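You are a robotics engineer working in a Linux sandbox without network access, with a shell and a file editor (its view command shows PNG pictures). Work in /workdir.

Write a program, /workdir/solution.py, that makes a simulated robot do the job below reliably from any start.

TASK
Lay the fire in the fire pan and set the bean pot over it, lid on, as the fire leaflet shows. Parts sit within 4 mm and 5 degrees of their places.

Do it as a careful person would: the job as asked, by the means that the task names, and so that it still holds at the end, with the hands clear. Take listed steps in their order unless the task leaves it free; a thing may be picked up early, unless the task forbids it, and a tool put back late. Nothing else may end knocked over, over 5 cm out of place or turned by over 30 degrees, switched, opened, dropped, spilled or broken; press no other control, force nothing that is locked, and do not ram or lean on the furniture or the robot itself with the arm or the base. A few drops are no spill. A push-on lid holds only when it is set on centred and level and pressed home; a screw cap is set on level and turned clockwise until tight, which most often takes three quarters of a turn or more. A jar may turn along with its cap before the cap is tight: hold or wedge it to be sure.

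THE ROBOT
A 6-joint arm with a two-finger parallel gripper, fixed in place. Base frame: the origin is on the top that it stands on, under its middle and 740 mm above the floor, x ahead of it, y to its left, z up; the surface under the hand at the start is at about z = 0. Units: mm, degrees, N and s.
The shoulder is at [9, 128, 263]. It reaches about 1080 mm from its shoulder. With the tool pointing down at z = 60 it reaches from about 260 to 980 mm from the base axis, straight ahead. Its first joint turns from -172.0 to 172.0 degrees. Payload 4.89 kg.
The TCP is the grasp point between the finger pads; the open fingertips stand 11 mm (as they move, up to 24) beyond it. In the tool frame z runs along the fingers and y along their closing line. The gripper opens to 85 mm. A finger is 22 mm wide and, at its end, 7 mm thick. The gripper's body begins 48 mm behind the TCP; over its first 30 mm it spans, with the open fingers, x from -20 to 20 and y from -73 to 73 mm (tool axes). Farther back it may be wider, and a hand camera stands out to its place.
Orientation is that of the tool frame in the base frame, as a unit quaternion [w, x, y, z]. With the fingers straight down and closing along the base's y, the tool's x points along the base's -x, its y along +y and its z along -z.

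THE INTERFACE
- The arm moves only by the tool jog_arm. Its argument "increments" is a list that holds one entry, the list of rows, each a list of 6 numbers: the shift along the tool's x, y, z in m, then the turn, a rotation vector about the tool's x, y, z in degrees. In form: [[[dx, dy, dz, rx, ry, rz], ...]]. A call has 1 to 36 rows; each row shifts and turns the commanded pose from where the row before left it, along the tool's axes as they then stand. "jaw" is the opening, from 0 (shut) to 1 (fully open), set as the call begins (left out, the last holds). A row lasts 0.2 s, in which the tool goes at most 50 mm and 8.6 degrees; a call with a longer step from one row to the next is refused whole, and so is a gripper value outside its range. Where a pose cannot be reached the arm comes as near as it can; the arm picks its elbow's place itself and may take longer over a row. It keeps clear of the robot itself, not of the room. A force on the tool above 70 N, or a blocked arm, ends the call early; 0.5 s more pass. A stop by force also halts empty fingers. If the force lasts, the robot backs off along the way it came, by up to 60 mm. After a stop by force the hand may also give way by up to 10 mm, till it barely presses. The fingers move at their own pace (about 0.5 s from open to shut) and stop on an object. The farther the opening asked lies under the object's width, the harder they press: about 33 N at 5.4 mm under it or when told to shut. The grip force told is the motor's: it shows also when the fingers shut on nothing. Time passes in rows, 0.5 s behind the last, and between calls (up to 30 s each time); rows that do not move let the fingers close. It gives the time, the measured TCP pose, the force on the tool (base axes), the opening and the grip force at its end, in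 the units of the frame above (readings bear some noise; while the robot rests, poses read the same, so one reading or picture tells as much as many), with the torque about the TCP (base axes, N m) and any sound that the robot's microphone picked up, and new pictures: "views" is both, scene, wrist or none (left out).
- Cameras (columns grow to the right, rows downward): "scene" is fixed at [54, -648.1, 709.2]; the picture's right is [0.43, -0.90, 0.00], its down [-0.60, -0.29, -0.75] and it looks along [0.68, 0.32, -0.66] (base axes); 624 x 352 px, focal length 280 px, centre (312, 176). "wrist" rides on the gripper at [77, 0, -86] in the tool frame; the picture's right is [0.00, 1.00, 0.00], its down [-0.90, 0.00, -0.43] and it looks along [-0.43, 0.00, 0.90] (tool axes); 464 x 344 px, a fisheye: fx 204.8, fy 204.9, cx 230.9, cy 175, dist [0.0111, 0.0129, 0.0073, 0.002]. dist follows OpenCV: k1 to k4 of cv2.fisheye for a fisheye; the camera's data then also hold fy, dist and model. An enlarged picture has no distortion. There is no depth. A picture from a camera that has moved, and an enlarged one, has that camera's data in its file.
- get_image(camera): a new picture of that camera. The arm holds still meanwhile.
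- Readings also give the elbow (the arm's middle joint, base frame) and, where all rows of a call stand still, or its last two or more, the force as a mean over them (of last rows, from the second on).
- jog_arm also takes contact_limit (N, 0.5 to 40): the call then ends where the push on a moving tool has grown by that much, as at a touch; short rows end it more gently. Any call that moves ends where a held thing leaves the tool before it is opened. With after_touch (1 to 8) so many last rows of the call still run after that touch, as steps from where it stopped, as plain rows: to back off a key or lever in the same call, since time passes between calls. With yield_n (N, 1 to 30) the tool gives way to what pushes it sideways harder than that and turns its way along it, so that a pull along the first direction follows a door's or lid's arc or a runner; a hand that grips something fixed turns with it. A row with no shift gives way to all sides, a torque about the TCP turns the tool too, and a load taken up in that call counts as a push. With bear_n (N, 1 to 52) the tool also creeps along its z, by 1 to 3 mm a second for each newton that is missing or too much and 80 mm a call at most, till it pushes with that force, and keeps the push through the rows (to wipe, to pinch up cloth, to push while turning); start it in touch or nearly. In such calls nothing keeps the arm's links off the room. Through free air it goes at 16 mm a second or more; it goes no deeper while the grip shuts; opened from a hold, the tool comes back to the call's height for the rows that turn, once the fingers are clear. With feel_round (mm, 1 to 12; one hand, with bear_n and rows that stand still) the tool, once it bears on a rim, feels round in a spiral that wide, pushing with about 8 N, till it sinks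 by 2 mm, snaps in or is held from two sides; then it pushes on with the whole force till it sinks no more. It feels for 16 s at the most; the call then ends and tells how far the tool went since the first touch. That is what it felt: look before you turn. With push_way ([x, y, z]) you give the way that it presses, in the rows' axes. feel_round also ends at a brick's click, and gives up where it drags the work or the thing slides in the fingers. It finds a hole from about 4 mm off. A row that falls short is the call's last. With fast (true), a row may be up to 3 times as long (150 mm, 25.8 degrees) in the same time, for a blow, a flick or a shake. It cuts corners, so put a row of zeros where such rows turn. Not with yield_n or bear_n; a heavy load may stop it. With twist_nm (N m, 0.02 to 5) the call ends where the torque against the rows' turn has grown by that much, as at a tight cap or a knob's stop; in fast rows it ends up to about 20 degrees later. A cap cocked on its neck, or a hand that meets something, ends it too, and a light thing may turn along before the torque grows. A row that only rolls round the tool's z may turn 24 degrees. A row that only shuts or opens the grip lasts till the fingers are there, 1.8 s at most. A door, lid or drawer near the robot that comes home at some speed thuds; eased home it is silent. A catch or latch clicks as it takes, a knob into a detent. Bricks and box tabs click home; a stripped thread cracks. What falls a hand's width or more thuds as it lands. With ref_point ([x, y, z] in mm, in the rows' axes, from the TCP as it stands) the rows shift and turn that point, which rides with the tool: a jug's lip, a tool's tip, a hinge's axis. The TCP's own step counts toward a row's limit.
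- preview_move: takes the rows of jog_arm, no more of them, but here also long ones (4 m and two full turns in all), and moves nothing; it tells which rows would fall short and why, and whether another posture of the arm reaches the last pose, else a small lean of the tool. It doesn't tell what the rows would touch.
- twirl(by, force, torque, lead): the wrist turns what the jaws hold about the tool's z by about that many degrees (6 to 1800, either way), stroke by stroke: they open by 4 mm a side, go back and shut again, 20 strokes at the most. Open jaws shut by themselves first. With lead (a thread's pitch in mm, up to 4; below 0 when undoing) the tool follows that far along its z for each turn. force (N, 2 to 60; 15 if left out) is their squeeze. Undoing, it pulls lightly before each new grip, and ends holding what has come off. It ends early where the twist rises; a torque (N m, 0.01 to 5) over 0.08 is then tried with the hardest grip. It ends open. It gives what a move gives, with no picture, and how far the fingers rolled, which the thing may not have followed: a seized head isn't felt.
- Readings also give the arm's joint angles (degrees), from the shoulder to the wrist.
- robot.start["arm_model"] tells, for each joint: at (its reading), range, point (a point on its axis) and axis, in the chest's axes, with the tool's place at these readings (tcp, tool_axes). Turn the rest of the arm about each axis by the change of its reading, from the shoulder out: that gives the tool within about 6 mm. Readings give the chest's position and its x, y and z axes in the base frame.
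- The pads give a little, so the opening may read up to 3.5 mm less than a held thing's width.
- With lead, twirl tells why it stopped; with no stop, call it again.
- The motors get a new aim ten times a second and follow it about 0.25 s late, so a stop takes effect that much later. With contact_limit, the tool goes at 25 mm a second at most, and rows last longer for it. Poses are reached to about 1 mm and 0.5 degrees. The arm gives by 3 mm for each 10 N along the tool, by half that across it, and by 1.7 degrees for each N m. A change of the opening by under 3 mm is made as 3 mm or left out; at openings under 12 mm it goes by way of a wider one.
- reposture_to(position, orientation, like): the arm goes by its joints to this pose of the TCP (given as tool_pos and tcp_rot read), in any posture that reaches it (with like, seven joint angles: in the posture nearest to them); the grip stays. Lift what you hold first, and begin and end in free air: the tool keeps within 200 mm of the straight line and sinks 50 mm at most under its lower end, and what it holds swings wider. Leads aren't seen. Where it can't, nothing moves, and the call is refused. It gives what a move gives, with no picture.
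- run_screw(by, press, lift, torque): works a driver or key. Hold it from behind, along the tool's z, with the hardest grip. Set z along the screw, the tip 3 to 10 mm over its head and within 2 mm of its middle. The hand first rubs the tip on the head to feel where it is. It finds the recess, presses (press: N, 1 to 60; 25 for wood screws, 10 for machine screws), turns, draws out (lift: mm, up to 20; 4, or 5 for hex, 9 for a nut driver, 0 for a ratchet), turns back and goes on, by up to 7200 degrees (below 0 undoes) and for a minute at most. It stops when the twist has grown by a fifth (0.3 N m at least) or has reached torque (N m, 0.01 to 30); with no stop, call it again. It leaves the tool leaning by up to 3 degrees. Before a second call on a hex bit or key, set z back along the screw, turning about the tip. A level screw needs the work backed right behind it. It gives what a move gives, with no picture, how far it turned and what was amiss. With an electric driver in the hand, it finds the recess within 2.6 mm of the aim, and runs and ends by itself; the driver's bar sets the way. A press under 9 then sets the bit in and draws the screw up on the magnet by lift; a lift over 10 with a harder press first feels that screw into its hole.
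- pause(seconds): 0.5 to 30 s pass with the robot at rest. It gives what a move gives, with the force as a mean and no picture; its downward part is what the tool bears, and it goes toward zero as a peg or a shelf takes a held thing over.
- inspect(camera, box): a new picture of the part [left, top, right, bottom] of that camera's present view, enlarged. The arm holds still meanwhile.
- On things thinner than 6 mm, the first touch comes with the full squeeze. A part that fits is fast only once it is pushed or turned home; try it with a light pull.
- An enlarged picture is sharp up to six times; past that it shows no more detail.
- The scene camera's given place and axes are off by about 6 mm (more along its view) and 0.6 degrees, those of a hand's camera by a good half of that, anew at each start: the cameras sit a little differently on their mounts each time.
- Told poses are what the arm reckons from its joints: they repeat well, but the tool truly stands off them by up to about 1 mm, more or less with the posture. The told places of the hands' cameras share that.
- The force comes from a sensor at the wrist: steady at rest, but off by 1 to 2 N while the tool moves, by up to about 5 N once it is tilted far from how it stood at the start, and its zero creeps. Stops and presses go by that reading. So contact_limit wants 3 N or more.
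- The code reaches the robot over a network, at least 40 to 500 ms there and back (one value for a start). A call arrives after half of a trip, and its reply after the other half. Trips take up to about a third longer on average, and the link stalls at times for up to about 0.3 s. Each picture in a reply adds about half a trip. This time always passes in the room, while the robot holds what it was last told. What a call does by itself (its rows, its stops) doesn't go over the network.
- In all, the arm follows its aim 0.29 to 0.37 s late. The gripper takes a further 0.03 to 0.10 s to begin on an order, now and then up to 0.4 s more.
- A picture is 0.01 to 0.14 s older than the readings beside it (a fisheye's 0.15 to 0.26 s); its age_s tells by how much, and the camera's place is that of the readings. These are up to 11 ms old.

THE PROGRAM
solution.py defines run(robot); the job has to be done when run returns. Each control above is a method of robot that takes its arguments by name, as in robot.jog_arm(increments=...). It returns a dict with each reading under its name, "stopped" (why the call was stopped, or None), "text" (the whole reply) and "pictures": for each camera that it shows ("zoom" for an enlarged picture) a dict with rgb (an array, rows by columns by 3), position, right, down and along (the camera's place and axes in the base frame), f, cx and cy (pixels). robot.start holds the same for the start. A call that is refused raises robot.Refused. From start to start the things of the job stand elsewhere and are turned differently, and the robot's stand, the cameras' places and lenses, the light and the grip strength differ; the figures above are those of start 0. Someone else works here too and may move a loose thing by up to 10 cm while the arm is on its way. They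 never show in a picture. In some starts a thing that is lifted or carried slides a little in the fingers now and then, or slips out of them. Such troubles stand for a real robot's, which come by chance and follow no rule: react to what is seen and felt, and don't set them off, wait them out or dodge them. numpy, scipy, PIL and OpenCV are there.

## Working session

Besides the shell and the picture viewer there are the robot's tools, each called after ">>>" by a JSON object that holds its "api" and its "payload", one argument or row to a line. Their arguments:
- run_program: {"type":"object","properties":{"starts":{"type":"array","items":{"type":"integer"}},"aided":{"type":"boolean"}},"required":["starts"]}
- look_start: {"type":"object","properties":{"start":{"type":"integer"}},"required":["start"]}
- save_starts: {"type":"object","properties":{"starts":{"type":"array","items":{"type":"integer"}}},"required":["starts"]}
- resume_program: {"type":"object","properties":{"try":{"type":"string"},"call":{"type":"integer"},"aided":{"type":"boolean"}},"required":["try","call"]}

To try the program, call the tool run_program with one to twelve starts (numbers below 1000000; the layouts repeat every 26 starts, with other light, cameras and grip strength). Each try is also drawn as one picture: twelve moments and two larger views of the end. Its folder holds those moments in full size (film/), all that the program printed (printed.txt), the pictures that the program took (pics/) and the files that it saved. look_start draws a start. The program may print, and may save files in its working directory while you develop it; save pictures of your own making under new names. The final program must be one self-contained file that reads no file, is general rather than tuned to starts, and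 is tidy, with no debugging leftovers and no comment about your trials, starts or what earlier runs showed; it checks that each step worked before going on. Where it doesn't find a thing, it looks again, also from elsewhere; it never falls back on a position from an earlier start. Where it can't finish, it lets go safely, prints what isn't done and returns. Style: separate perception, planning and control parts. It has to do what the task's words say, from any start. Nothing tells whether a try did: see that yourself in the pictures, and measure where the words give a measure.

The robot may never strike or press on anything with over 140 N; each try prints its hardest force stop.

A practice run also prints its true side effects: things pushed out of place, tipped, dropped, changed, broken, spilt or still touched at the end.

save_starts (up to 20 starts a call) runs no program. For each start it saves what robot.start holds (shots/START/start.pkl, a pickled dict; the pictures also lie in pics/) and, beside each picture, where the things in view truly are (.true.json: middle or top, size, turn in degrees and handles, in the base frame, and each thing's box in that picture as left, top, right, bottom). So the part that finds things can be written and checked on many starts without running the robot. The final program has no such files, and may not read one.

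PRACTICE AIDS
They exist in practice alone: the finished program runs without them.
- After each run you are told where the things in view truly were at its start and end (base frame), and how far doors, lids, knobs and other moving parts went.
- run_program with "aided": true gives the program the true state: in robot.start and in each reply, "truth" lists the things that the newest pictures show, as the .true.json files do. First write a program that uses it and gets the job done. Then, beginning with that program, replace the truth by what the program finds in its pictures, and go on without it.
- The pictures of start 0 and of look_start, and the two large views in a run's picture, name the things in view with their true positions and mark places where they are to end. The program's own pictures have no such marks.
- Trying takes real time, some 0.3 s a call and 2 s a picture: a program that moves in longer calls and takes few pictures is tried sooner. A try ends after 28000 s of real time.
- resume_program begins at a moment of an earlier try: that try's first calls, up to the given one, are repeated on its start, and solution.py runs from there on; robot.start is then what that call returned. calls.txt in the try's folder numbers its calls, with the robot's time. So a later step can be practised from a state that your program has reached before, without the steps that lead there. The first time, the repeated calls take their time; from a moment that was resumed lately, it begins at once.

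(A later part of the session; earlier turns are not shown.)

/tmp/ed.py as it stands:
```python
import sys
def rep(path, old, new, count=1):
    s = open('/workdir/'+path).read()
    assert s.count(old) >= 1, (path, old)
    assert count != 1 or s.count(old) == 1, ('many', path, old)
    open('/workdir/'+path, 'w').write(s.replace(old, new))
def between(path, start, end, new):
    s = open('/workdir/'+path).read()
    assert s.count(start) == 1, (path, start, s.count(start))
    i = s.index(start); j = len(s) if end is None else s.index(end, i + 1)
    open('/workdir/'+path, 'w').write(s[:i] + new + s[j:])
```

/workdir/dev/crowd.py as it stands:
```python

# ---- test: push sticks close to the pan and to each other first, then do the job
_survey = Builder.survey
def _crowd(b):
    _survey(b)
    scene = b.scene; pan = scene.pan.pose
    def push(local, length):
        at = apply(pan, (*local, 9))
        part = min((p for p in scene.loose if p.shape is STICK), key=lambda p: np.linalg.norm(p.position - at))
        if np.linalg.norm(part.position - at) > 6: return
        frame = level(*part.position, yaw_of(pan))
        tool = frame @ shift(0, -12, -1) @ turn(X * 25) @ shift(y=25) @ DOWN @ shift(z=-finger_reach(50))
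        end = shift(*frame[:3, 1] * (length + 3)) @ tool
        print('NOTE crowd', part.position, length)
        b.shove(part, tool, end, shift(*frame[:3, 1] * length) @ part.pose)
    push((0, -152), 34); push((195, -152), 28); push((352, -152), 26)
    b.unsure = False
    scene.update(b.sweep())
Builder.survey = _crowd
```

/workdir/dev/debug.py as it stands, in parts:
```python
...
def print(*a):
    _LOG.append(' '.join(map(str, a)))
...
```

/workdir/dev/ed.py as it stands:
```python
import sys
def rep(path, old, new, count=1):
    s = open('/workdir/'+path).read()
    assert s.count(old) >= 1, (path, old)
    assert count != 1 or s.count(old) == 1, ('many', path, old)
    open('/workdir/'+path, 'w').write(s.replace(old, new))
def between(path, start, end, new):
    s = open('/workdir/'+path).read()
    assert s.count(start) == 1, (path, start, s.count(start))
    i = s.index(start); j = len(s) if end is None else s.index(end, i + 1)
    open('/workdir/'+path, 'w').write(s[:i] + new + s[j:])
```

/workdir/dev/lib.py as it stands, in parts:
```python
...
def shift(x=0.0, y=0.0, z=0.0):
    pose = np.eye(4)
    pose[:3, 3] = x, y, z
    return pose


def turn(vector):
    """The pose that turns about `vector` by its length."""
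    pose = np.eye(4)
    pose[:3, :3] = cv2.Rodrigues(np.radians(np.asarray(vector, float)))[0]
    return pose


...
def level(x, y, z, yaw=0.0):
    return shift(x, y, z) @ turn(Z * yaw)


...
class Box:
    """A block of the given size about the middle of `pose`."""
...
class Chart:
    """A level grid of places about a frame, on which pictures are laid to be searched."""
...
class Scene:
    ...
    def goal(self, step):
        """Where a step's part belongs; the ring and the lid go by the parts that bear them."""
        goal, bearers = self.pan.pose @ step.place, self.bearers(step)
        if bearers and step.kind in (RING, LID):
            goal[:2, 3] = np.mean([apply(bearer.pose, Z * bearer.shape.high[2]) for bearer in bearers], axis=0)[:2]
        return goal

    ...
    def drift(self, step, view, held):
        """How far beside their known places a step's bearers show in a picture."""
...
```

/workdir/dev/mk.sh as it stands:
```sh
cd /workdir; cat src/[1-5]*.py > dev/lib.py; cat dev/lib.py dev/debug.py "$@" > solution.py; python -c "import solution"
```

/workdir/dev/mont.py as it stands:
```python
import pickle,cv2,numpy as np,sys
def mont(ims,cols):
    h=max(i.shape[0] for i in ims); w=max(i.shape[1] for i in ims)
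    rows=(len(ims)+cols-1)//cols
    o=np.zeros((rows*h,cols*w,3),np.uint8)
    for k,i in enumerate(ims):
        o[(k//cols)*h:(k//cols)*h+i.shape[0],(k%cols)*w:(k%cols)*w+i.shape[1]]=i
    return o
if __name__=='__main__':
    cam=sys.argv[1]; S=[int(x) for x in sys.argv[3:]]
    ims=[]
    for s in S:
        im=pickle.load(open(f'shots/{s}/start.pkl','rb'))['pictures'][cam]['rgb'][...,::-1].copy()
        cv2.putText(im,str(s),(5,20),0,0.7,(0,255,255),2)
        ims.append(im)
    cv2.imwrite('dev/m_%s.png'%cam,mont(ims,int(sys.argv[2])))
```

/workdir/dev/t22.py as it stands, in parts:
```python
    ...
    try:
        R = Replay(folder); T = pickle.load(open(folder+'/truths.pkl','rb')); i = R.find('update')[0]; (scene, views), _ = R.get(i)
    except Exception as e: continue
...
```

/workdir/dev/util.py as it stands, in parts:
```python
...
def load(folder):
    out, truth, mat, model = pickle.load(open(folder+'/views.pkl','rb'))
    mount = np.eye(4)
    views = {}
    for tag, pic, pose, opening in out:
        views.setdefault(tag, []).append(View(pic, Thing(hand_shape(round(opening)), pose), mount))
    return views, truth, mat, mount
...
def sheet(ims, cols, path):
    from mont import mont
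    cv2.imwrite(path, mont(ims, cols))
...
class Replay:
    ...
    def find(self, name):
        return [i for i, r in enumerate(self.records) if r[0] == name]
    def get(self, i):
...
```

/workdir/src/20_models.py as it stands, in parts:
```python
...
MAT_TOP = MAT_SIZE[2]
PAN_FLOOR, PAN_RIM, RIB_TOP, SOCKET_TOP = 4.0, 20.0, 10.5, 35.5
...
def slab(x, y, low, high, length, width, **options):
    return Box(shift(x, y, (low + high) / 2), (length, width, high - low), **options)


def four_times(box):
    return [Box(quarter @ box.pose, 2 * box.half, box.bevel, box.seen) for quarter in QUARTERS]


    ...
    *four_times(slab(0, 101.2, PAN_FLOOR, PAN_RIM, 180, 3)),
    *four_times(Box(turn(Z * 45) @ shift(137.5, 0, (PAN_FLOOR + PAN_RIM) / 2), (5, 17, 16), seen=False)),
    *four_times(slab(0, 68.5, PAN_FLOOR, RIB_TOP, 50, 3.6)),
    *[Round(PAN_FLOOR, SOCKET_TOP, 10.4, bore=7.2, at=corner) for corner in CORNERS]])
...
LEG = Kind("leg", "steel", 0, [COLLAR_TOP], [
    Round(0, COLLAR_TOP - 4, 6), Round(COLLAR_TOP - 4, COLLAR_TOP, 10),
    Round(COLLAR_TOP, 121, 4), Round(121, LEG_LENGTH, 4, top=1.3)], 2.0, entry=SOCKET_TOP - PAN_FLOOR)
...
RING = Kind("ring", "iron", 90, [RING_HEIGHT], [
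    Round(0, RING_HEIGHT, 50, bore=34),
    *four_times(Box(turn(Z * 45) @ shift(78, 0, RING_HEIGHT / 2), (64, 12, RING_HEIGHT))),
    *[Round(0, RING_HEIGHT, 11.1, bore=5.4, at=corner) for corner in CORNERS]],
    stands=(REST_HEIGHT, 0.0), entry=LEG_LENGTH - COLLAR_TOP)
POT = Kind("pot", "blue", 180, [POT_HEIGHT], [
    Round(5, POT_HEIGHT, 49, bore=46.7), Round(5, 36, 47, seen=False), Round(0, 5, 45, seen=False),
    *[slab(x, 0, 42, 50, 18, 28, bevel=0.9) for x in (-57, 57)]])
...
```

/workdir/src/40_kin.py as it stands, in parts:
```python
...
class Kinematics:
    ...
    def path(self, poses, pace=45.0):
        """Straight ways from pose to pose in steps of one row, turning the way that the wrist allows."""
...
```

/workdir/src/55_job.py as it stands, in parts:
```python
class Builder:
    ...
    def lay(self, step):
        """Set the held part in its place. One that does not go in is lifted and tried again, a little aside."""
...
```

```bash
cd /workdir && cat dev/debug.py && cat dev/log.sh && sh dev/mk.sh dev/crowd.py && echo built
```

```text
# ---- development hooks
import pickle, time, traceback
np.set_printoptions(precision=2, suppress=True, linewidth=200)
_LOG = []
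def print(*a):
    _LOG.append(' '.join(map(str, a)))
_TRUTH = {'now': [], 'start': None}
def _true(thing):
    mid = apply(thing.pose, (thing.shape.low + thing.shape.high) / 2)
    c = [t for t in _TRUTH['now'] if t['name'].endswith(thing.shape.name)]
    if not c: return ''
    t = min(c, key=lambda t: np.linalg.norm(np.subtract(t.get('centre', t.get('top')), mid)))
    dy = wrap(yaw_of(thing.pose) - t['yaw'] - 90 * (thing.shape is POT), thing.shape.period or 1e-9)
    return f" | est-true {mid - t.get('centre', t.get('top'))} {dy:.1f} T{t.get('tilt', 0):.0f}"
_N = [0]
def _pp(pose): return f"{pose[:3,3]} yaw {yaw_of(pose):.1f} tilt {tilt_of(pose):.1f}"
def _draw(tag, view, things, others=()):
    im = (255*(view.picture['rgb'][..., ::-1]/255.)**0.75).astype(np.uint8)
    im = cv2.resize(im, None, fx=1.5, fy=1.5, interpolation=cv2.INTER_CUBIC)
    for t, col in zip(things, [(0,0,255)]+[(0,255,255)]*20):
        px = visible_outline(t, view, [o for o in [*things, *others] if o is not t])[1]
        for u, v in (px + 0.5) * 1.5 - 0.5: cv2.circle(im, (int(u*16), int(v*16)), 10, col, -1, cv2.LINE_AA, 4)
    _N[0] += 1
    cv2.imwrite(f"d{_N[0]:03d}_{tag}.jpg", im)
    return _N[0]
def _wrap(owner, name, after):
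    inner = getattr(owner, name) if owner else globals()[name]
    def outer(*a, **k):
        r = inner(*a, **k); after(r, *a, **k); return r
    if owner: setattr(owner, name, outer)
    else: globals()[name] = outer
_inner_follow = Arm.follow
def _follow(arm, poses, **o):
    r = 'EXC'
    try:
        r = _inner_follow(arm, poses, **o); return r
    finally:
        text = arm.reply['text']; tail = [l for l in text.split('\n') if 'sound' in l.lower() or 'heard' in l.lower() or 'reach' in l or ('stopped' in l and 'changed by as much' not in l)]
        if 'contact_limit' in o or o.get('jaw') == 0 or r is not True or tail:
            print(f"    {'touch' if 'contact_limit' in o else 'shut' if o.get('jaw') == 0 else 'jog'} {len(poses)} {r} t={arm.reply.get('time_s')} at {arm.pose[:3,3]} err {arm.pose[:3,3]-poses[-1][:3,3]} w={arm.opening} F={arm.reply['contact_force']}" + (' REPLY ' + ' / '.join(tail)[:300] if tail else ''))
Arm.follow = _follow
def _confirm(r, scene, part, views):
    n = _draw('look_'+part.shape.name, views[-1], [part], scene.things(part))
    print(f"  [{n}] confirm {part.shape.name} {r} {_pp(part.pose)} sup {[round(float(support(part,[v],scene.things(part))[0]),2) for v in views]}" + _true(part))
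_wrap(Scene, 'confirm', _confirm)
def _inhand(r, held, view, others):
    d = r[0].pose @ inverse(held.pose)
    print(f"  inhand {held.shape.name} share {r[1]:.2f} shift {r[0].position-held.position} rot {rotation_vector(d)} world {_pp(view.hand.pose @ r[0].pose)}" + _true(r[0].moved(view.hand.pose)))
_wrap(None, 'find_in_hand', _inhand)
def _drift(r, scene, step, view, held):
    n = _draw('hand_'+step.kind.name, view, [held]+[b.moved(r) for b in scene.bearers(step)], scene.things(*scene.bearers(step), scene.pan))
    print(f"  [{n}] drift {r[:2,3]}")
_wrap(Scene, 'drift', _drift)
def _update(r, scene, views):
    n = [_draw('study', v, scene.parts, [scene.pan]) for v in views][-1:] if scene.built else []
    def tell(p):
        e = _true(p)
        return f"{p.shape.name} {p.middle.round().astype(int).tolist()}" + (f' T{tilt_of(p.pose):.0f}' if tilt_of(p.pose) > 1 else '')
    print(f'  {n} update {len(views)} cpu={time.process_time():.0f} built {len(scene.built)} lacking {len(scene.steps) - len(scene.parts)}:', '; '.join(map(tell, scene.loose)))
_wrap(Scene, 'update', _update)
_wrap(None, 'calibrate', lambda r, t, v: print('  calibrate', len(v), _pp(t.pose), v[0].mount[:3,3], rotation_vector(v[0].mount)))
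def _before(owner, name, f):
    inner = getattr(owner, name)
    def outer(*a, **k):
        f(*a, **k); return inner(*a, **k)
    setattr(owner, name, outer)
_before(Builder, 'take', lambda b, part, grip: print(f"== {part.shape.name} t={b.arm.reply.get('time_s')} cpu={time.process_time():.0f}: {_pp(part.pose)} grip at {grip.pose[:3,3]} lean {180-tilt_of(part.pose@grip.pose):.0f} open {grip.opening} joints {np.array(b.arm.kinematics.joints(part.pose@grip.pose))}"))
def _check(r, scene, step, part, view):
    n = _draw('laid_'+step.kind.name, view, [part], scene.things(part))
    e = inverse(scene.pan.pose @ step.place) @ part.pose
    print(f"  [{n}] LAID {step.kind.name} {r} share {merit(part, [view], scene.things(part)):.2f} off {e[:2,3]} yaw {wrap(yaw_of(e), step.kind.period or 1e-9):.1f}" + _true(part))
_wrap(Scene, 'check', _check)
_before(Builder, 'take_note', lambda b, t: print("TROUBLE", b.scene.open_steps[0].name if b.scene.open_steps else 'end', '-', t, f"t={b.arm.reply.get('time_s')}"))
_before(Builder, 'clear', lambda b, parts: print("NOTE clear", [(p.shape.name, *p.middle.round().astype(int).tolist()) for p in parts]))
_before(Builder, 'put_back', lambda b: print("NOTE put back"))
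_wrap(Arm, 'reaches', lambda r, *a: r or print("NOTE route refused by preview"))
def _undisturbed(r, scene, view, held):
    n = _draw('side', view, [scene.pan, *scene.built], list(held))
    print(f"  [{n}] side {r}", ' '.join(f"{p.shape.name[:3]} %.2f/%d" % support(p, [view], [*held, *scene.things(p)]) for p in [scene.pan, *scene.built[-4:]]))
_wrap(Scene, 'undisturbed', _undisturbed)
_wrap(Builder, 'lower', lambda r, *a: print(f"  proud {r:.1f}"))
_wrap(Planner, 'shove', lambda r, *a: print("  SHOVE", r and [_pp(p) for p in r]))
_before(Builder, 'set_aside', lambda b, r: print("  SPOT", _pp(r)))

# ---- recording for offline replay
import io
_RECORDS, _VIEWS = [], []
_NAMES = {id(v): k for k, v in list(globals().items()) if isinstance(v, Shape)}
class _Pickler(pickle.Pickler):
    def persistent_id(self, obj):
        if isinstance(obj, View):
            meta = {k: v for k, v in obj.picture.items() if k != 'rgb'}; meta['sum'] = int(obj.picture['rgb'].sum())
            opening = next(o for o in range(0, 86) if hand_shape(o) is obj.hand.shape) if not hasattr(obj, '_o') else obj._o
            obj._o = opening
            return ('view', meta, opening, obj.hand.pose.copy(), obj.mount.copy())
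        if callable(obj) and getattr(obj, '__name__', '') in ('grips', 'makeshift_grips'):
            return ('shape', obj.__name__)
        if isinstance(obj, Shape):
            return ('shape', _NAMES.get(id(obj), 'HOLDER'))
        if isinstance(obj, (Scene, Thing, Step, Grip, Planner, Kinematics)):
            self.keep.append(obj)
        return None
    def reducer_override(self, obj):
        if isinstance(obj, type) and obj.__name__ in globals() and globals()[obj.__name__] is obj and obj.__module__ == Thing.__module__:
            return eval, (f"__import__('lib').{obj.__name__}",)
        return NotImplemented
def _record(owner, name):
    inner = getattr(owner, name) if owner else globals()[name]
    def outer(*a, **k):
        buf = io.BytesIO(); p = _Pickler(buf); p.keep = []
        try:
            p.dump((a, k)); _RECORDS.append((name, _N[0], buf.getvalue()))
        except Exception as e: print('record failed', name, e)
        return inner(*a, **k)
    if owner: setattr(owner, name, outer)
    else: globals()[name] = outer
for _o, _n in ((Scene, 'update'), (Scene, 'confirm'), (Scene, 'drift'), (Scene, 'check'), (Scene, 'undisturbed'), (None, 'find_in_hand'), (None, 'calibrate'), (Planner, 'routes'), (Planner, 'grip'), (Planner, 'placing'), (Planner, 'shove')):
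    if hasattr(_o, _n) if _o else _n in globals(): _record(_o, _n)
def _score(robot):
    if 'truth' not in robot.start: return
    g = [t for t in robot.start['truth'] if 'grate' in t['name']][0]
    pan = level(*g['centre'][:2], 12, g['yaw']) @ shift(-205, -30)
    seen = robot.get_image(camera='scene')['truth'] + robot.get_image(camera='wrist')['truth']
    out = []
    for step in leaflet_steps():
        goal = pan @ step.place; mid = apply(goal, (step.kind.low + step.kind.high) / 2)
        c = [t for t in seen if t['name'].endswith(step.kind.name)]
        t = min(c, key=lambda t: np.linalg.norm(np.subtract(t['centre'], mid)), default=None)
        e = np.linalg.norm(np.subtract(t['centre'], mid)) if t else 99
        out.append(f"{step.kind.name[:3]} " + ('?' if e > 17 else f"{e:.1f}/{wrap(t['yaw'] + 90 * (step.kind is POT) - yaw_of(goal), step.kind.period or 1e-9):.0f}"))
    print('SCORE', ' '.join(out))
_ALL_TRUTH = []
_run = run
def run(robot):
    class Spy:
        Refused, start = robot.Refused, robot.start
        def __getattr__(self, name):
            def call(**k):
                r = getattr(robot, name)(**k)
                if r.get('pictures') and 'truth' in r:
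                    _TRUTH['now'] = r['truth']; _TRUTH['robot'] = robot
                    _TRUTH['recent'] = dict(enumerate(r['truth']))
                    _ALL_TRUTH.append((len(_RECORDS), r['truth']))
                return r
            return call
    try:
        _run(Spy())
    except BaseException:
        print(traceback.format_exc()); print('NOTE CRASH')
    finally:
        try: _score(robot)
        except Exception: print(traceback.format_exc())
        open('log.txt', 'w').write('\n'.join(_LOG) + '\n')
        pickle.dump(_RECORDS, open('records.pkl', 'wb')); pickle.dump(_ALL_TRUTH, open('truths.pkl', 'wb'))
cut -c1-${W:-200} $1/log.txt | sed 's/stopped in row.*force on.*/STOP/'
built
```

>>> {"api": "run_program", "payload": {
  "starts": [67,63],
  "aided": true
}}

```text
start 67: the program ran to its end; ended at 1287 s after 762 calls; force stops 0; side effects: none; picture: runs/036_start67/film.png
truly, at the start (base frame, mm): fire grate middle [750.0, 193.0, 18.0], turned 0.0 degrees; fire starter middle [422.0, 9.0, 27.0], turned -35.0 degrees; kindling stick middle [545.0, 11.0, 21.0], turned 0.0 degrees; kindling stick middle [545.0, -38.0, 21.0], turned 0.0 degrees; kindling stick middle [740.0, 60.0, 21.0], turned 0.0 degrees; kindling stick middle [740.0, 11.0, 21.0], turned 0.0 degrees; kindling stick middle [712.0, -52.0, 21.0], turned 32.0 degrees; kindling stick middle [897.0, 60.0, 21.0], turned 0.0 degrees; kindling stick middle [897.0, 11.0, 21.0], turned 0.0 degrees; kindling stick middle [894.0, -68.0, 19.0], turned -161.0 degrees; steel leg middle [380.0, 83.0, 76.0], turned 0.0 degrees; steel leg middle [380.0, 138.0, 76.0], turned 0.0 degrees; steel leg middle [380.0, 193.0, 76.0], turned 0.0 degrees; steel leg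 middle [380.0, 248.0, 76.0], turned 0.0 degrees; pot ring middle [230.0, 173.0, 25.0], turned 0.0 degrees; blue bean pot middle [900.0, 183.0, 40.0], turned 0.0 degrees
truly, at the end (base frame, mm): fire grate middle [545.0, 163.0, 22.0], turned 0.0 degrees; fire starter middle [546.0, 164.0, 42.0], turned 0.0 degrees; kindling stick middle [585.0, 164.0, 54.0], turned -90.0 degrees; kindling stick middle [545.0, 204.0, 36.0], turned 0.0 degrees; kindling stick middle [545.0, 123.0, 72.0], turned 0.0 degrees; kindling stick middle [545.0, 203.0, 72.0], turned 0.0 degrees; kindling stick middle [546.0, 122.0, 36.0], turned 0.0 degrees; kindling stick middle [505.0, 162.0, 90.0], turned 90.0 degrees; kindling stick middle [585.0, 163.0, 90.0], turned 90.0 degrees; kindling stick middle [506.0, 164.0, 54.0], turned -90.0 degrees; steel leg middle [627.0, 80.0, 80.0], turned 0.0 degrees; steel leg middle [628.0, 246.0, 80.0], turned 15.0 degrees; steel leg middle [462.0, 246.0, 80.0], turned 15.0 degrees; steel leg middle [462.0, 80.0, 80.0], turned -30.0 degrees; pot ring middle [545.0, 164.0, 130.0], turned 0.0 degrees; blue bean pot middle [547.0, 165.0, 162.0], turned -89.0 degrees

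start 63: the program ran to its end; ended at 1031 s after 756 calls; force stops 0; side effects: none; picture: runs/036_start63/film.png
truly, at the start (base frame, mm): fire grate middle [800.0, 193.0, 18.0], turned 0.0 degrees; fire starter middle [385.0, -86.0, 15.0], turned -25.0 degrees; kindling stick middle [595.0, 11.0, 21.0], turned 0.0 degrees; kindling stick middle [645.0, -88.0, 9.0], turned -8.0 degrees; kindling stick middle [775.0, 72.0, 21.0], turned 150.0 degrees; kindling stick middle [790.0, 11.0, 21.0], turned 0.0 degrees; kindling stick middle [790.0, -38.0, 21.0], turned 0.0 degrees; kindling stick middle [947.0, 60.0, 21.0], turned 0.0 degrees; kindling stick middle [947.0, 11.0, 21.0], turned 0.0 degrees; kindling stick middle [947.0, -38.0, 21.0], turned 0.0 degrees; steel leg middle [430.0, 83.0, 76.0], turned 0.0 degrees; steel leg middle [430.0, 138.0, 76.0], turned 0.0 degrees; steel leg middle [430.0, 193.0, 76.0], turned 0.0 degrees; steel leg middle [430.0, 248.0, 76.0], turned 0.0 degrees; pot ring middle [280.0, 173.0, 25.0], turned 0.0 degrees; blue bean pot middle [931.0, 209.0, 40.0], turned 2.0 degrees
truly, at the end (base frame, mm): fire grate middle [595.0, 162.0, 22.0], turned 0.0 degrees; fire starter middle [595.0, 163.0, 42.0], turned 90.0 degrees; kindling stick middle [595.0, 203.0, 72.0], turned 0.0 degrees; kindling stick middle [556.0, 163.0, 54.0], turned 90.0 degrees; kindling stick middle [595.0, 203.0, 36.0], turned -180.0 degrees; kindling stick middle [594.0, 123.0, 36.0], turned 0.0 degrees; kindling stick middle [635.0, 163.0, 54.0], turned 90.0 degrees; kindling stick middle [555.0, 163.0, 90.0], turned 90.0 degrees; kindling stick middle [635.0, 163.0, 90.0], turned 90.0 degrees; kindling stick middle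 [596.0, 122.0, 72.0], turned 0.0 degrees; steel leg middle [678.0, 80.0, 80.0], turned 0.0 degrees; steel leg middle [678.0, 247.0, 80.0], turned 15.0 degrees; steel leg middle [512.0, 246.0, 80.0], turned 15.0 degrees; steel leg middle [512.0, 81.0, 80.0], turned -30.0 degrees; pot ring middle [595.0, 163.0, 130.0], turned 0.0 degrees; blue bean pot middle [596.0, 164.0, 162.0], turned -90.0 degrees
```

```bash
cd /workdir; grep -h "TROUBLE\|NOTE\|SCORE" runs/036_start*/log.txt | cut -c1-220; echo; grep -h "LAID pot\|LAID lid\|LAID ring\|inhand pot\|inhand lid" runs/036_start*/log.txt | cut -c1-250
```

```text
NOTE crowd [596.33  10.92  21.  ] 34
NOTE crowd [791.51  10.94  21.  ] 28
NOTE crowd [948.24  11.02  21.  ] 26
NOTE clear [('stick', 596, 45, 21), ('stick', 949, 60, 21), ('stick', 948, 37, 21)]
NOTE clear [('stick', 531, 45, 21), ('stick', 949, 60, 21), ('stick', 948, 37, 21)]
TROUBLE a stick of layer 3 - the fingers met something on their way to it t=424.3
NOTE clear [('stick', 533, 45, 21), ('stick', 949, 60, 21), ('stick', 948, 37, 21)]
NOTE clear [('stick', 509, 45, 21), ('stick', 949, 60, 21), ('stick', 948, 37, 21)]
TROUBLE a stick of layer 3 - it is no longer where it was t=542.4
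NOTE clear [('stick', 949, 60, 21), ('stick', 948, 37, 21)]
NOTE clear [('stick', 948, 37, 21), ('stick', 974, 60, 21)]
SCORE gra 1.1/0 sta 0.0/0 sti 0.0/0 sti 1.0/0 sti 1.0/0 sti 0.0/0 sti 1.4/0 sti 0.0/0 sti 0.0/0 sti 0.0/0 leg 1.0/-0 leg 0.1/-0 leg 0.1/0 leg 1.0/0 rin 0.0/0 pot 1.4/0 lid ?
NOTE crowd [546.23  11.18  21.  ] 34
NOTE crowd [741.41  11.58  21.  ] 28
NOTE crowd [897.91  11.6   21.  ] 26
NOTE clear [('stick', 546, 45, 21), ('stick', 741, 61, 21), ('stick', 741, 40, 21), ('stick', 898, 61, 21), ('stick', 898, 38, 21)]
NOTE clear [('stick', 481, 45, 21), ('stick', 741, 61, 21), ('stick', 741, 41, 21), ('stick', 898, 61, 21), ('stick', 898, 38, 21)]
TROUBLE a stick of layer 2 - the fingers met something on their way to it t=414.4
NOTE clear [('stick', 482, 45, 21), ('stick', 741, 61, 21), ('stick', 741, 41, 21), ('stick', 898, 61, 21), ('stick', 898, 38, 21)]
NOTE clear [('stick', 457, 45, 21), ('stick', 741, 61, 21), ('stick', 741, 41, 21), ('stick', 898, 61, 21), ('stick', 898, 38, 21)]
NOTE clear [('stick', 741, 61, 21), ('stick', 741, 41, 21), ('stick', 898, 61, 21), ('stick', 898, 38, 21)]
NOTE clear [('stick', 716, 61, 21), ('stick', 741, 41, 21), ('stick', 898, 61, 21), ('stick', 898, 38, 21)]
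TROUBLE a stick of layer 3 - the fingers met something on their way to it t=674.6
NOTE clear [('stick', 718, 61, 21), ('stick', 741, 41, 21), ('stick', 898, 61, 21), ('stick', 898, 38, 21)]
NOTE clear [('stick', 898, 61, 21), ('stick', 898, 38, 21)]
NOTE clear [('stick', 898, 38, 21), ('stick', 923, 61, 21)]
SCORE gra 0.5/0 sta 1.4/0 sti 1.0/0 sti 1.4/0 sti 1.4/0 sti 1.0/0 sti 0.0/0 sti 0.0/0 sti 0.0/0 sti 1.0/0 leg 0.1/-0 leg 0.1/-0 leg 1.1/0 leg 0.1/0 rin 1.0/0 pot 2.8/1 lid ?

  [135] LAID ring True share 0.93 off [0.01 0.2 ] yaw 0.2 | est-true [1.48 0.75 0.  ] 0.3 T0
  inhand pot share 0.92 shift [-0.46  5.44  3.12] rot [-4.27 -1.1   0.34] world [600.3  166.41 155.95] yaw -0.4 tilt 4.4 | est-true [ 1.17 -0.98 -0.14] -1.4 T4
  inhand pot share 0.92 shift [ 0.08  0.01 -0.18] rot [ 0.12 -0.06  0.03] world [595.93 163.98 143.43] yaw -0.0 tilt 0.1 | est-true [ 0.93 -0.96 -0.57] -1.0 T1
  [142] LAID pot True share 0.91 off [0.32 1.06] yaw -0.6 | est-true [0.78 0.61 0.  ] -0.6 T0
  inhand lid share 0.92 shift [-0.1   0.05 -0.97] rot [-0.04 -0.13  0.04] world [595.34 165.28 215.83] yaw 44.8 tilt 0.3
  inhand lid share 0.91 shift [ 0.22 -0.07 -0.25] rot [-0.1  -0.11 -0.01] world [596.04 163.35 199.13] yaw 44.8 tilt 0.2
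  [149] LAID lid True share 0.91 off [-0.09  0.2 ] yaw 0.0
  [142] LAID ring True share 0.95 off [0.09 0.4 ] yaw 0.1 | est-true [1.35 0.24 0.  ] 0.2 T0
  inhand pot share 0.89 shift [-1.29  5.19  3.67] rot [-4.62 -1.15  0.48] world [551.89 165.75 154.61] yaw -0.6 tilt 4.3 | est-true [-0.14 -0.85 -0.47] -0.6 T4
  inhand pot share 0.91 shift [-0.04 -0.08 -0.12] rot [0.46 0.11 0.2 ] world [546.12 163.72 143.32] yaw -0.3 tilt 0.6 | est-true [ 0.39 -1.22 -0.68] -0.3 T2
  [149] LAID pot True share 0.93 off [1.19 1.23] yaw 0.5 | est-true [1.45 0.06 0.  ] -0.4 T0
  inhand lid share 0.91 shift [ 0.53  0.04 -0.61] rot [-0.12  0.04 -0.04] world [548.26 165.04 215.51] yaw 45.0 tilt 0.3
  inhand lid share 0.92 shift [ 0.16 -0.21 -0.44] rot [-0.09 -0.07 -0.05] world [548.85 165.8  199.87] yaw 45.0 tilt 0.4
  [156] LAID lid True share 0.93 off [2.17 2.25] yaw -0.0
```

```bash
cd /workdir && grep -n -B14 "TROUBLE a stick of layer 3 - the fingers" runs/036_start63/log.txt | cut -c1-230; echo; grep -n -B8 "the fingers met" runs/036_start67/log.txt | cut -c1-230
```

```text
126-    touch 7 False t=334.4 at [596.8 122.1  91.3] err [ 0.52 -2.71  6.18] w=17.9 F=[0.2, 0.4, 1.5]
127-  proud 0.2
128-  [49] LAID stick True share 0.92 off [-0.72  0.52] yaw -0.1 | est-true [1.22 1.03 0.  ] -0.0 T0
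129-NOTE clear [('stick', 596, 45, 21), ('stick', 949, 60, 21), ('stick', 948, 37, 21)]
130-  SHOVE ['[642.64  38.94  46.47] yaw -90.0 tilt 166.0', '[574.64  38.91  46.47] yaw -90.0 tilt 166.0', '[531.31  44.89  21.  ] yaw 0.0 tilt 0.0']
131-    touch 9 True t=374.3 at [642.3  38.9  50.1] err [-0.34 -0.04 -0.37] w=49.9 F=[0.4, 0.2, 0.7]
132-    touch 7 False t=376.6 at [642.3  38.8  43.7] err [-0.34 -0.14  0.23] w=50.4 F=[0.3, 0.4, 1.6]
133-    touch 24 True t=382.2 at [573.7  39.5  44.7] err [-0.94  0.59  0.3 ] w=49.9 F=[1.2, 0.2, 0.5]
134-  [53] update 4 cpu=118 built 7 lacking 0: ring [282, 173, 25]; pot [933, 209, 40]; lid [290, -49, 30]; stick [531, 45, 21]; leg [431, 83, 76]; stick [949, 60, 21]; stick [948, 37, 21]; leg [431, 248, 76]; leg [431, 139, 76]; 
135-NOTE clear [('stick', 531, 45, 21), ('stick', 949, 60, 21), ('stick', 948, 37, 21)]
136-== stick t=399.9 cpu=125: [531.31  44.89  21.  ] yaw 0.0 tilt 0.0 grip at [-50.    0.   21.8] lean 0 open 26 joints [423.6  136.75 -12.38]
137-  [54] confirm stick True [531.89  45.06  21.  ] yaw 0.2 tilt 0.0 sup [0.95] | est-true [0.89 1.06 0.  ] 0.2 T0
138-  [55] confirm stick True [532.65  44.6   21.  ] yaw 0.2 tilt 0.0 sup [0.87, 0.95] | est-true [1.65 0.6  0.  ] 0.2 T0
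139-    touch 10 False t=423.3 at [482.4  44.6  56. ] err [-0.54  0.19 13.2 ] w=25.5 F=[0.6, 0.4, 0.9]
140:TROUBLE a stick of layer 3 - the fingers met something on their way to it t=424.3

99-    touch 8 True t=357.8 at [592.5  39.3  44.5] err [-0.02  0.77  1.03] w=50.0 F=[0.7, 0.1, 0.2]
100-    touch 24 True t=363.6 at [523.7  38.9  45.3] err [-0.82  0.35  1.13] w=50.0 F=[0.9, 0.2, 0.1]
101-  [39] update 4 cpu=134 built 5 lacking 0: ring [231, 174, 25]; pot [902, 183, 40]; lid [241, -17, 30]; stick [741, 61, 21]; stick [741, 41, 21]; stick [481, 45, 21]; stick [898, 61, 21]; leg [381, 139, 76]; leg [381, 249, 76]
102-NOTE clear [('stick', 481, 45, 21), ('stick', 741, 61, 21), ('stick', 741, 41, 21), ('stick', 898, 61, 21), ('stick', 898, 38, 21)]
103-== stick t=385.0 cpu=144: [481.19  45.2   21.  ] yaw -0.0 tilt 0.0 grip at [-50.    0.   21.8] lean 0 open 26 joints [373.79 144.67 -14.09]
104-  [40] confirm stick True [482.03  45.29  21.  ] yaw 0.2 tilt 0.0 sup [0.95] | est-true [1.03 1.29 0.  ] 0.2 T0
105-  [41] confirm stick True [482.36  45.    21.  ] yaw 0.1 tilt 0.0 sup [0.95, 0.95] | est-true [1.36 1.   0.  ] 0.1 T0
106-    touch 10 False t=413.2 at [432.4  46.1  55.6] err [ 0.04  1.35 12.89] w=26.0 F=[0.4, 0.5, 0.3]
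107:TROUBLE a stick of layer 2 - the fingers met something on their way to it t=414.4
--
144-    touch 7 True t=620.2 at [787.5  67.3  43.5] err [-0.27  2.53  0.03] w=50.0 F=[0.8, 0.2, 1.0]
145-    touch 11 True t=623.3 at [759.6  67.2  43.8] err [-0.17  2.44 -0.37] w=50.0 F=[0.8, -0.2, 0.0]
146-  [63] update 4 cpu=271 built 6 lacking 0: ring [231, 174, 25]; pot [902, 183, 40]; lid [241, -17, 30]; stick [716, 61, 21]; stick [741, 41, 21]; stick [898, 61, 21]; leg [381, 139, 76]; leg [381, 249, 76]; stick [898, 38, 21]
147-NOTE clear [('stick', 716, 61, 21), ('stick', 741, 41, 21), ('stick', 898, 61, 21), ('stick', 898, 38, 21)]
148-== stick t=646.6 cpu=281: [716.44  60.66  21.  ] yaw 0.0 tilt 0.0 grip at [-50.    0.   21.8] lean 0 open 32 joints [609.34 105.56  -7.04]
149-  [64] confirm stick True [717.86  60.35  21.  ] yaw -0.1 tilt 0.0 sup [0.96] | est-true [1.86 0.35 0.  ] -0.1 T0
150-  [65] confirm stick True [717.76  60.77  21.  ] yaw -0.0 tilt 0.0 sup [0.95, 0.88] | est-true [1.76 0.77 0.  ] -0.0 T0
151-    touch 10 False t=673.4 at [667.9  60.8  53. ] err [0.15 2.98 9.89] w=32.0 F=[0.4, 0.7, 1.5]
152:TROUBLE a stick of layer 3 - the fingers met something on their way to it t=674.6
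```

```bash
cd /workdir && for f in runs/03[0-6]_start*/log.txt; do echo -n "$f "; grep -h "SCORE" $f | sed 's/.*rin/rin/' | tr '\n' ' '; grep -h "LAID pot\|LAID lid" $f | sed 's/.*LAID//' | cut -c1-90 | tr '\n' ' '; echo; done
```

```text
runs/030_start17/log.txt rin ? pot ? lid ? 
runs/030_start32/log.txt rin 1.0/0 pot 1.4/0 lid ?  pot True share 0.89 off [ 0.21 -0.38] yaw 0.8 | est-true [-1.31  1.86  0.  ] 0.9 T0  lid True share 0.91 off [2.21 0.77] yaw 0.0 
runs/030_start45/log.txt rin 1.0/0 pot 2.0/-1 lid 2.3/0  pot True share 0.93 off [0.16 1.8 ] yaw -0.3 | est-true [-0.4  -0.38  0.  ] 0.7 T0  lid True share 0.94 off [1.89 1.73] yaw 0.0 
runs/030_start47/log.txt rin 1.0/0 pot 1.0/1 lid ?  pot True share 0.92 off [-0.18  1.17] yaw 0.2 | est-true [0.24 1.08 0.  ] -0.8 T0  lid True share 0.94 off [0.05 0.8 ] yaw 0.0 
runs/030_start49/log.txt rin 0.0/0 pot 1.4/1 lid ?  pot True share 0.90 off [-0.69  0.65] yaw -0.2 | est-true [-0.22 -0.13  0.  ] -1.1 T0  lid True share 0.92 off [-0.73  0.85] yaw -0.0 
runs/030_start51/log.txt rin 1.4/0 pot 1.0/1 lid ?  pot True share 0.93 off [-0.45  1.23] yaw 0.0 | est-true [1.04 0.38 0.  ] -0.8 T0  lid True share 0.92 off [0.09 0.77] yaw -0.0 
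runs/031_start17/log.txt rin 0.0/0 pot 1.4/1 lid ?  pot True share 0.90 off [0.64 0.79] yaw 0.0 | est-true [-0.39 -0.72  0.  ] -0.9 T0  lid True share 0.96 off [ 1.32 -0.39] yaw -0.0 
runs/032_start52/log.txt rin 1.0/0 pot 0.0/0 lid ?  pot True share 0.94 off [-0.21  0.38] yaw 0.2 | est-true [-0.67  0.97  0.  ] 0.3 T0  lid True share 0.90 off [0.58 1.68] yaw -0.0 
runs/032_start53/log.txt rin 1.0/0 pot 2.0/0 lid ?  pot True share 0.94 off [0.65 1.9 ] yaw -0.4 | est-true [ 1.9  -0.08  0.  ] -0.3 T0  lid True share 0.92 off [0.69 3.15] yaw 0.0 
runs/032_start54/log.txt rin 1.4/0 pot 1.4/-1 lid ?  pot True share 0.93 off [ 1.04 -0.27] yaw 0.1 | est-true [-0.55  1.66  0.  ] 1.2 T0  lid True share 0.96 off [ 2.32 -1.  ] yaw -0.0 
runs/032_start55/log.txt rin 1.4/0 pot 2.2/0 lid ?  pot True share 0.94 off [ 0.53 -2.07] yaw -1.2 | est-true [-0.14 -0.76  0.  ] -1.1 T0  lid True share 0.93 off [ 1.01 -3.16] yaw 0.0 
runs/032_start56/log.txt rin 1.0/0 pot 1.0/1 lid ?  pot True share 0.89 off [-0.71 -0.25] yaw 0.6 | est-true [-0.25 -0.15  0.  ] -0.3 T0  lid True share 0.88 off [-0.83 -0.26] yaw 0.0 
runs/032_start57/log.txt rin 0.9/0 pot 2.2/0 lid ?  pot True share 0.92 off [-1.57 -0.49] yaw -0.1 | est-true [-0.5  0.9  0. ] -0.0 T0  lid True share 0.91 off [-2.06 -0.18] yaw 0.0 
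runs/032_start59/log.txt rin 0.0/0 pot 2.0/1 lid 2.1/-0  pot True share 0.92 off [-0.08  1.97] yaw 1.2 | est-true [-0.87  1.07  0.  ] 0.3 T0  lid True share 0.91 off [0.52 2.11] yaw 0.0 
runs/032_start60/log.txt rin 0.9/0 pot 2.0/0 lid ?  pot True share 0.89 off [-0.77 -1.56] yaw 0.2 | est-true [-0.83  0.55  0.  ] 0.4 T0  lid True share 0.87 off [-0.76 -1.37] yaw -0.0 
runs/034_start62/log.txt rin 1.0/0 pot 1.0/1 lid ?  pot True share 0.91 off [-0.54  0.81] yaw 0.0 | est-true [-0.77  0.47  0.  ] -0.9 T0  lid True share 0.92 off [-1.26  0.59] yaw -0.0 
runs/034_start64/log.txt rin ? pot ? lid ? 
runs/034_start68/log.txt rin 0.0/0 pot 1.0/-2 lid ?  pot True share 0.94 off [ 0.49 -0.05] yaw -0.6 | est-true [-1.22 -0.28  0.  ] 1.4 T0  lid True share 0.94 off [1.05 0.85] yaw 0.0 
runs/035_start63/log.txt rin ? pot ? lid ? 
runs/035_start64/log.txt rin 0.0/0 pot 3.0/-1 lid ?  pot True share 0.82 off [0.4  0.28] yaw 0.1 | est-true [-0.64 -1.74  0.  ] 1.3 T0  lid False share 0.91 off [0.76 3.89] yaw -0.0  lid False share 0.93 off [2.14 3.03] yaw 0.0 
runs/035_start67/log.txt rin ? pot ? lid ? 
runs/036_start63/log.txt rin 0.0/0 pot 1.4/0 lid ?  pot True share 0.91 off [0.32 1.06] yaw -0.6 | est-true [0.78 0.61 0.  ] -0.6 T0  lid True share 0.91 off [-0.09  0.2 ] yaw 0.0 
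runs/036_start67/log.txt rin 1.0/0 pot 2.8/1 lid ?  pot True share 0.93 off [1.19 1.23] yaw 0.5 | est-true [1.45 0.06 0.  ] -0.4 T0  lid True share 0.93 off [2.17 2.25] yaw -0.0 
```

```bash
cd /workdir && cat dev/util.py && ls runs/036_start63/pics | head -20 && cat dev/m.py
```

```text
import pickle, sys, glob, json, time
sys.path.insert(0,'/workdir/dev')
from lib import *
import lib
np.set_printoptions(precision=2, suppress=True, linewidth=160)
def load(folder):
    out, truth, mat, model = pickle.load(open(folder+'/views.pkl','rb'))
    mount = np.eye(4)
    views = {}
    for tag, pic, pose, opening in out:
        views.setdefault(tag, []).append(View(pic, Thing(hand_shape(round(opening)), pose), mount))
    return views, truth, mat, mount
def draw(view, things, scale=2, others=None, gamma=0.7):
    im = (255*(view.picture['rgb'][..., ::-1]/255.)**gamma).astype(np.uint8)
    im = cv2.resize(im, None, fx=scale, fy=scale, interpolation=cv2.INTER_CUBIC)
    for t in things:
        lines = t.shape.outline(apply(inverse(t.pose), view.eye))
        p = apply(t.pose, lines[:, :3])
        p = p[view.shows(p, [o for o in (others if others is not None else things) if o is not t])]
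        for u, v in (view.project(p) + 0.5) * scale - 0.5 if len(p) else []:
            cv2.circle(im, (int(u*16), int(v*16)), 12, (0, 0, 255), -1, cv2.LINE_AA, 4)
    return im
def sheet(ims, cols, path):
    from mont import mont
    cv2.imwrite(path, mont(ims, cols))
def tpose(t):
    return level(*t['centre'], t['yaw'])
import io
class Replay:
    def __init__(self, folder):
        self.folder = folder
        self.records = pickle.load(open(folder+'/records.pkl','rb'))
        self.pics = [(json.load(open(f)), f[:-5]+'.png') for f in sorted(glob.glob(folder+'/pics/*.json')) if 'true' not in f]
    def find(self, name):
        return [i for i, r in enumerate(self.records) if r[0] == name]
    def get(self, i):
        outer = self; cache = {}
        class U(pickle.Unpickler):
            def persistent_load(self, pid):
                if pid[0] == 'shape': return getattr(lib, pid[1])
                _, meta, opening, pose, mount = pid
                def cost(j):
                    j = j.get('camera', j)
                    return np.abs(np.subtract(j['position'], meta['position'])).sum() + abs(j['cx']-meta['cx']) + abs(j['f']-meta['f']) + np.abs(np.subtract(j['along'], meta['along'])).sum()*10 + 10*abs(j.get('age_s',0)-meta.get('age_s',0))
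                near = sorted(outer.pics, key=lambda p: cost(p[0]))
                f = near[0][1]
                if 'sum' in meta: f = next((p[1] for p in near[:60] if int(cv2.imread(p[1]).sum()) == meta['sum']), f)
                if f not in cache:
                    cache[f] = View(dict(meta, rgb=cv2.imread(f)[..., ::-1].copy()), Thing(hand_shape(opening), pose), mount); cache[f].file = f
                return cache[f]
        r = U(io.BytesIO(self.records[i][2])).load()
        for a in r[0]:
            s = getattr(a, 'scene', a)
            if isinstance(a, Planner): a.__dict__.setdefault('felt', [])
            if isinstance(s, Scene):
                s.__dict__.setdefault('phantoms', [])
                if s.shunned and not any(f.shape is MAT_BULK for f in s.fixtures): s.fixtures.append(Thing(MAT_BULK, s.mat.pose))
        return r
def pp(pose): return f"{pose[:3,3]} yaw {yaw_of(pose):.1f} tilt {tilt_of(pose):.1f}"
000_scene.json
000_scene.png
000_wrist.json
000_wrist.png
004_zoom.json
004_zoom.png
009_zoom.json
009_zoom.png
013_zoom.json
013_zoom.png
018_zoom.json
018_zoom.png
023_zoom.json
023_zoom.png
028_zoom.json
028_zoom.png
033_zoom.json
033_zoom.png
038_zoom.json
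038_zoom.png
import sys,cv2
sys.path.insert(0,'/workdir/dev')
from mont import mont
out=sys.argv[1]; cols=int(sys.argv[2]); sc=float(sys.argv[3])
ims=[]
for f in sys.argv[4:]:
    im=cv2.imread(f); im=cv2.resize(im,None,fx=sc,fy=sc,interpolation=cv2.INTER_CUBIC if sc>=1 else cv2.INTER_AREA)
    cv2.putText(im,f.split('/')[-1][:-4],(5,14),0,0.45,(0,255,255),1); ims.append(im)
cv2.imwrite(out,mont(ims,cols))
```

```bash
cd /workdir && cat > dev/t37.py <<'E'
from util import *
R = Replay('/workdir/runs/036_start63')
i = R.find('update')[0]
(scene, views), _ = R.get(i)
(pan, vs), _ = R.get(R.find('calibrate')[0])
ims=[]
for v in vs[:4]:
    v.mount = views[0].mount
    ch = Chart(scene.pan.pose, (125,125), 0.4)
    im,_ = ch.lay(v, v.picture['rgb'][..., ::-1].astype(np.float32), MAT_TOP+PAN_RIM)
    im = (255*(np.clip(im,0,255)/255)**0.55).astype(np.uint8).copy()
    for s in (-1,1):
        for t in (-1,1):
            cv2.circle(im, (int((125+s*102.7)/0.4), int((125+t*102.7)/0.4)), 2, (0,0,255), -1)
    ims.append(im)
sheet(ims,2,'/workdir/pics/pancorner.png')
E
cd dev && python t37.py
```

```text
(no output)
```

View /workdir/pics/pancorner.png

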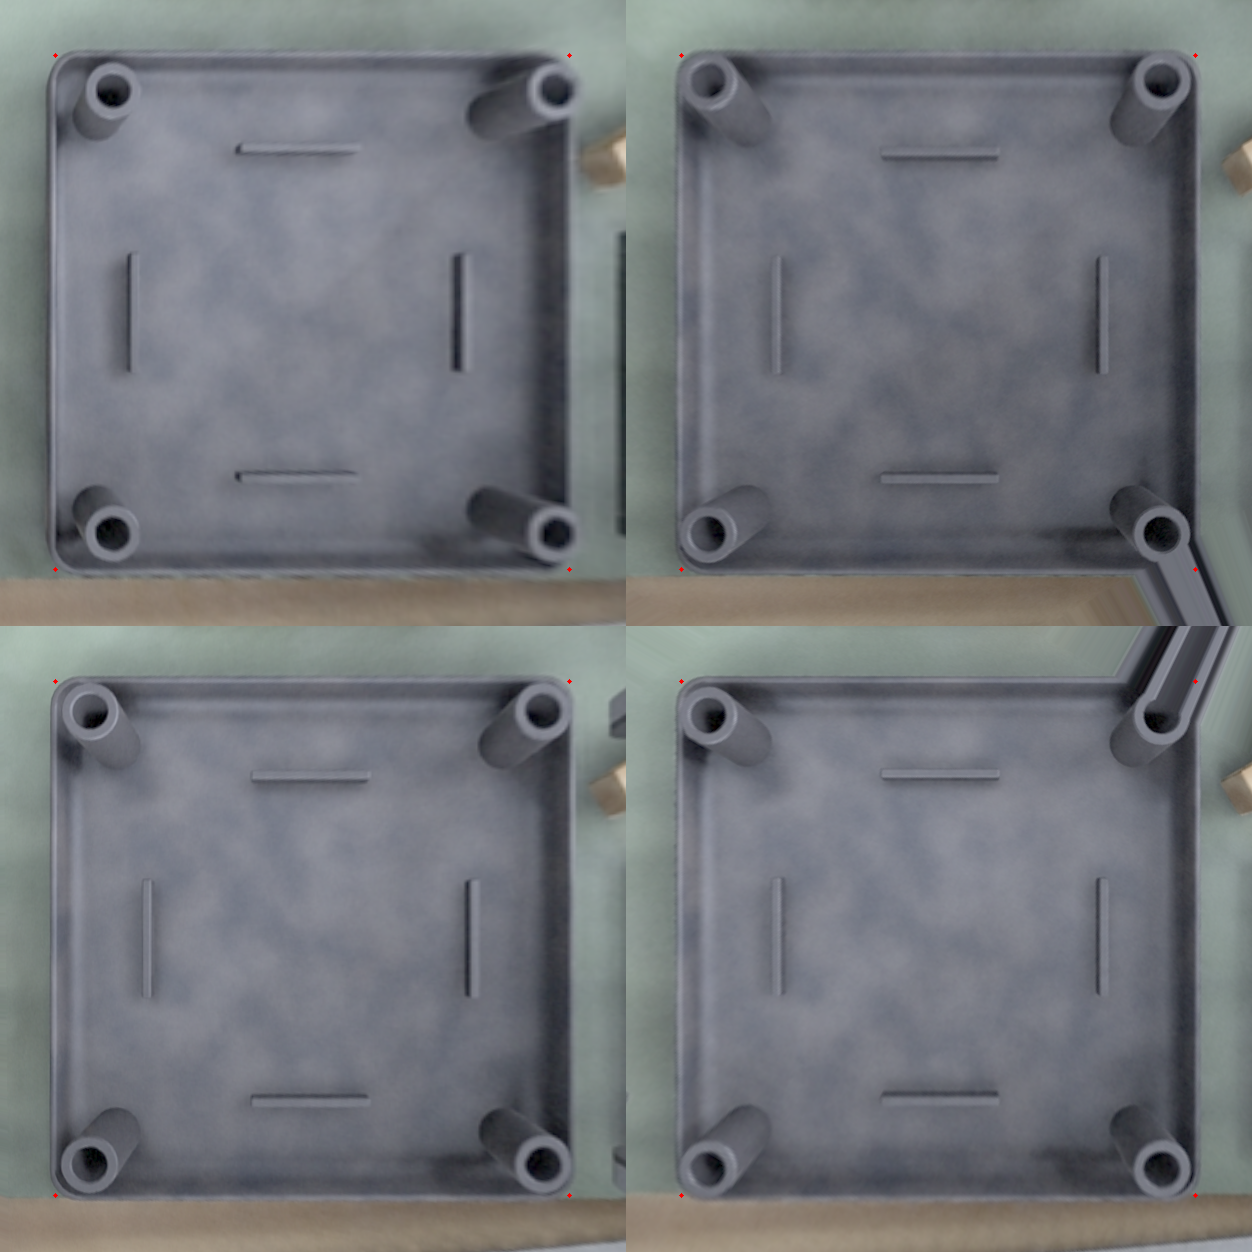

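```bash
cd /workdir && python - <<'E'
import sys; sys.path.insert(0,'/workdir/dev')
from ed import *
rep('src/20_models.py', """    *four_times(Box(turn(Z * 45) @ shift(137.5, 0, (PAN_FLOOR + PAN_RIM) / 2), (5, 17, 16), seen=False)),
""", """    *four_times(slab(98, 98, PAN_FLOOR, PAN_RIM, 12, 12, seen=False)),
""")
E
sh dev/mk.sh; cat > dev/t38.py <<'E'
from util import *
import os
def truth_at(T, i):
    c=[t for n,t in T if n<=i]
    return c[-1]
for run in sorted(glob.glob('/workdir/runs/03[0-6]_start*')):
    if not os.path.exists(run+'/truths.pkl'): continue
    T = pickle.load(open(run+'/truths.pkl','rb'))
    if not T: continue
    R = Replay(run)
    last=None
    for i in R.find('drift')[::-1][:8]:
        try: (scene, step, view, held), _ = R.get(i)
        except Exception as e: continue
        if step.kind is POT: last=(i,scene,step,view,held); break
    if not last: continue
    i,scene,step,view,held = last
    tr = truth_at(T,i)
    pot=[t for t in tr if t['name'].endswith('pot')]; ring=[t for t in tr if t['name'].endswith('ring')]
    if not pot or not ring: continue
    # true pan
    g=[t for t in pickle.load(open(run+'/truths.pkl','rb'))[0][1]+T[1][1]+T[2][1]+T[3][1] if 'grate' in t['name']][0]
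    pan = level(*g['centre'][:2], 12, g['yaw']) @ shift(-205, -30)
    e_pot = (held.middle - pot[0]['centre'])[:2]
    e_goal = (scene.goal(step)[:3,3]-pan[:3,3])[:2]
    out=[]
    for kinds in ((RING,),(RING,LEG)):
        scene.bearers = lambda s: [p for p in scene.built if p.shape in kinds]
        d = scene.drift(step, view, held)[:2,3]
        out.append(e_goal+d-e_pot)
    fin=[t for t in [x for n,tt in T[-3:] for x in tt] if t['name'].endswith('pot')]
    print(run[-11:], 'pred now', e_goal-e_pot, 'ring', out[0], 'ring+leg', out[1], 'final', (np.array(fin[-1]['centre'])-pan[:3,3])[:2] if fin else None)
E
cd dev && export OMP_NUM_THREADS=1 OPENBLAS_NUM_THREADS=1 && python t38.py
```

```text
030_start32 pred now [ 0.99 -0.79] ring [ 0.71 -0.62] ring+leg [ 0.71 -0.62] final [ 1. -1.]
030_start45 pred now [-0.14  1.26] ring [-0.54  0.76] ring+leg [-0.54  0.76] final [0. 2.]
030_start47 pred now [-0.46  0.52] ring [-0.52  0.48] ring+leg [-0.52  0.48] final [0. 1.]
030_start49 pred now [-0.44  1.34] ring [-0.44  0.68] ring+leg [-0.44  0.68] final [-1.  1.]
030_start51 pred now [-0.97  1.69] ring [-0.86  1.1 ] ring+leg [-1.03  0.89] final [0. 1.]
031_start17 pred now [0.02 0.77] ring [-0.02  0.41] ring+leg [-0.14  0.15] final [1. 1.]
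032_start52 pred now [-0.45  0.47] ring [-0.22  0.89] ring+leg [0.11 0.66] final [0. 0.]
032_start53 pred now [-0.04  0.63] ring [-0.09  0.21] ring+leg [-0.09  0.21] final [0. 2.]
032_start54 pred now [-0.15 -0.39] ring [-0.29 -0.12] ring+leg [-0.14  0.1 ] final [ 1. -1.]
032_start55 pred now [ 0.94 -1.35] ring [ 0.34 -1.07] ring+leg [ 0.34 -1.07] final [ 1. -2.]
032_start56 pred now [-0.91  0.6 ] ring [-0.58  0.37] ring+leg [-0.75  0.4 ] final [-1.  0.]
032_start57 pred now [-1.27  0.43] ring [-1.17  0.44] ring+leg [-1.35  0.46] final [-1.83  1.26]
032_start59 pred now [-0.24  1.5 ] ring [-0.24  1.12] ring+leg [-0.24  1.12] final [0. 2.]
032_start60 pred now [-1.22 -0.85] ring [-0.95 -0.27] ring+leg [-0.99  0.15] final [-1.83 -0.74]
034_start62 pred now [-0.35  0.8 ] ring [-0.1  0.9] ring+leg [-0.43  0.39] final [0. 1.]
034_start68 pred now [0.58 1.57] ring [0.17 1.43] ring+leg [0.17 1.43] final [1. 0.]
035_start64 pred now [-0.24  1.67] ring [-0.84  0.98] ring+leg [-0.84  0.98] final [0. 3.]
036_start63 pred now [0.53 1.51] ring [-0.1   0.88] ring+leg [-0.1   0.88] final [1. 1.]
036_start67 pred now [0.87 2.06] ring [0.73 1.47] ring+leg [0.73 1.47] final [2. 2.]
```

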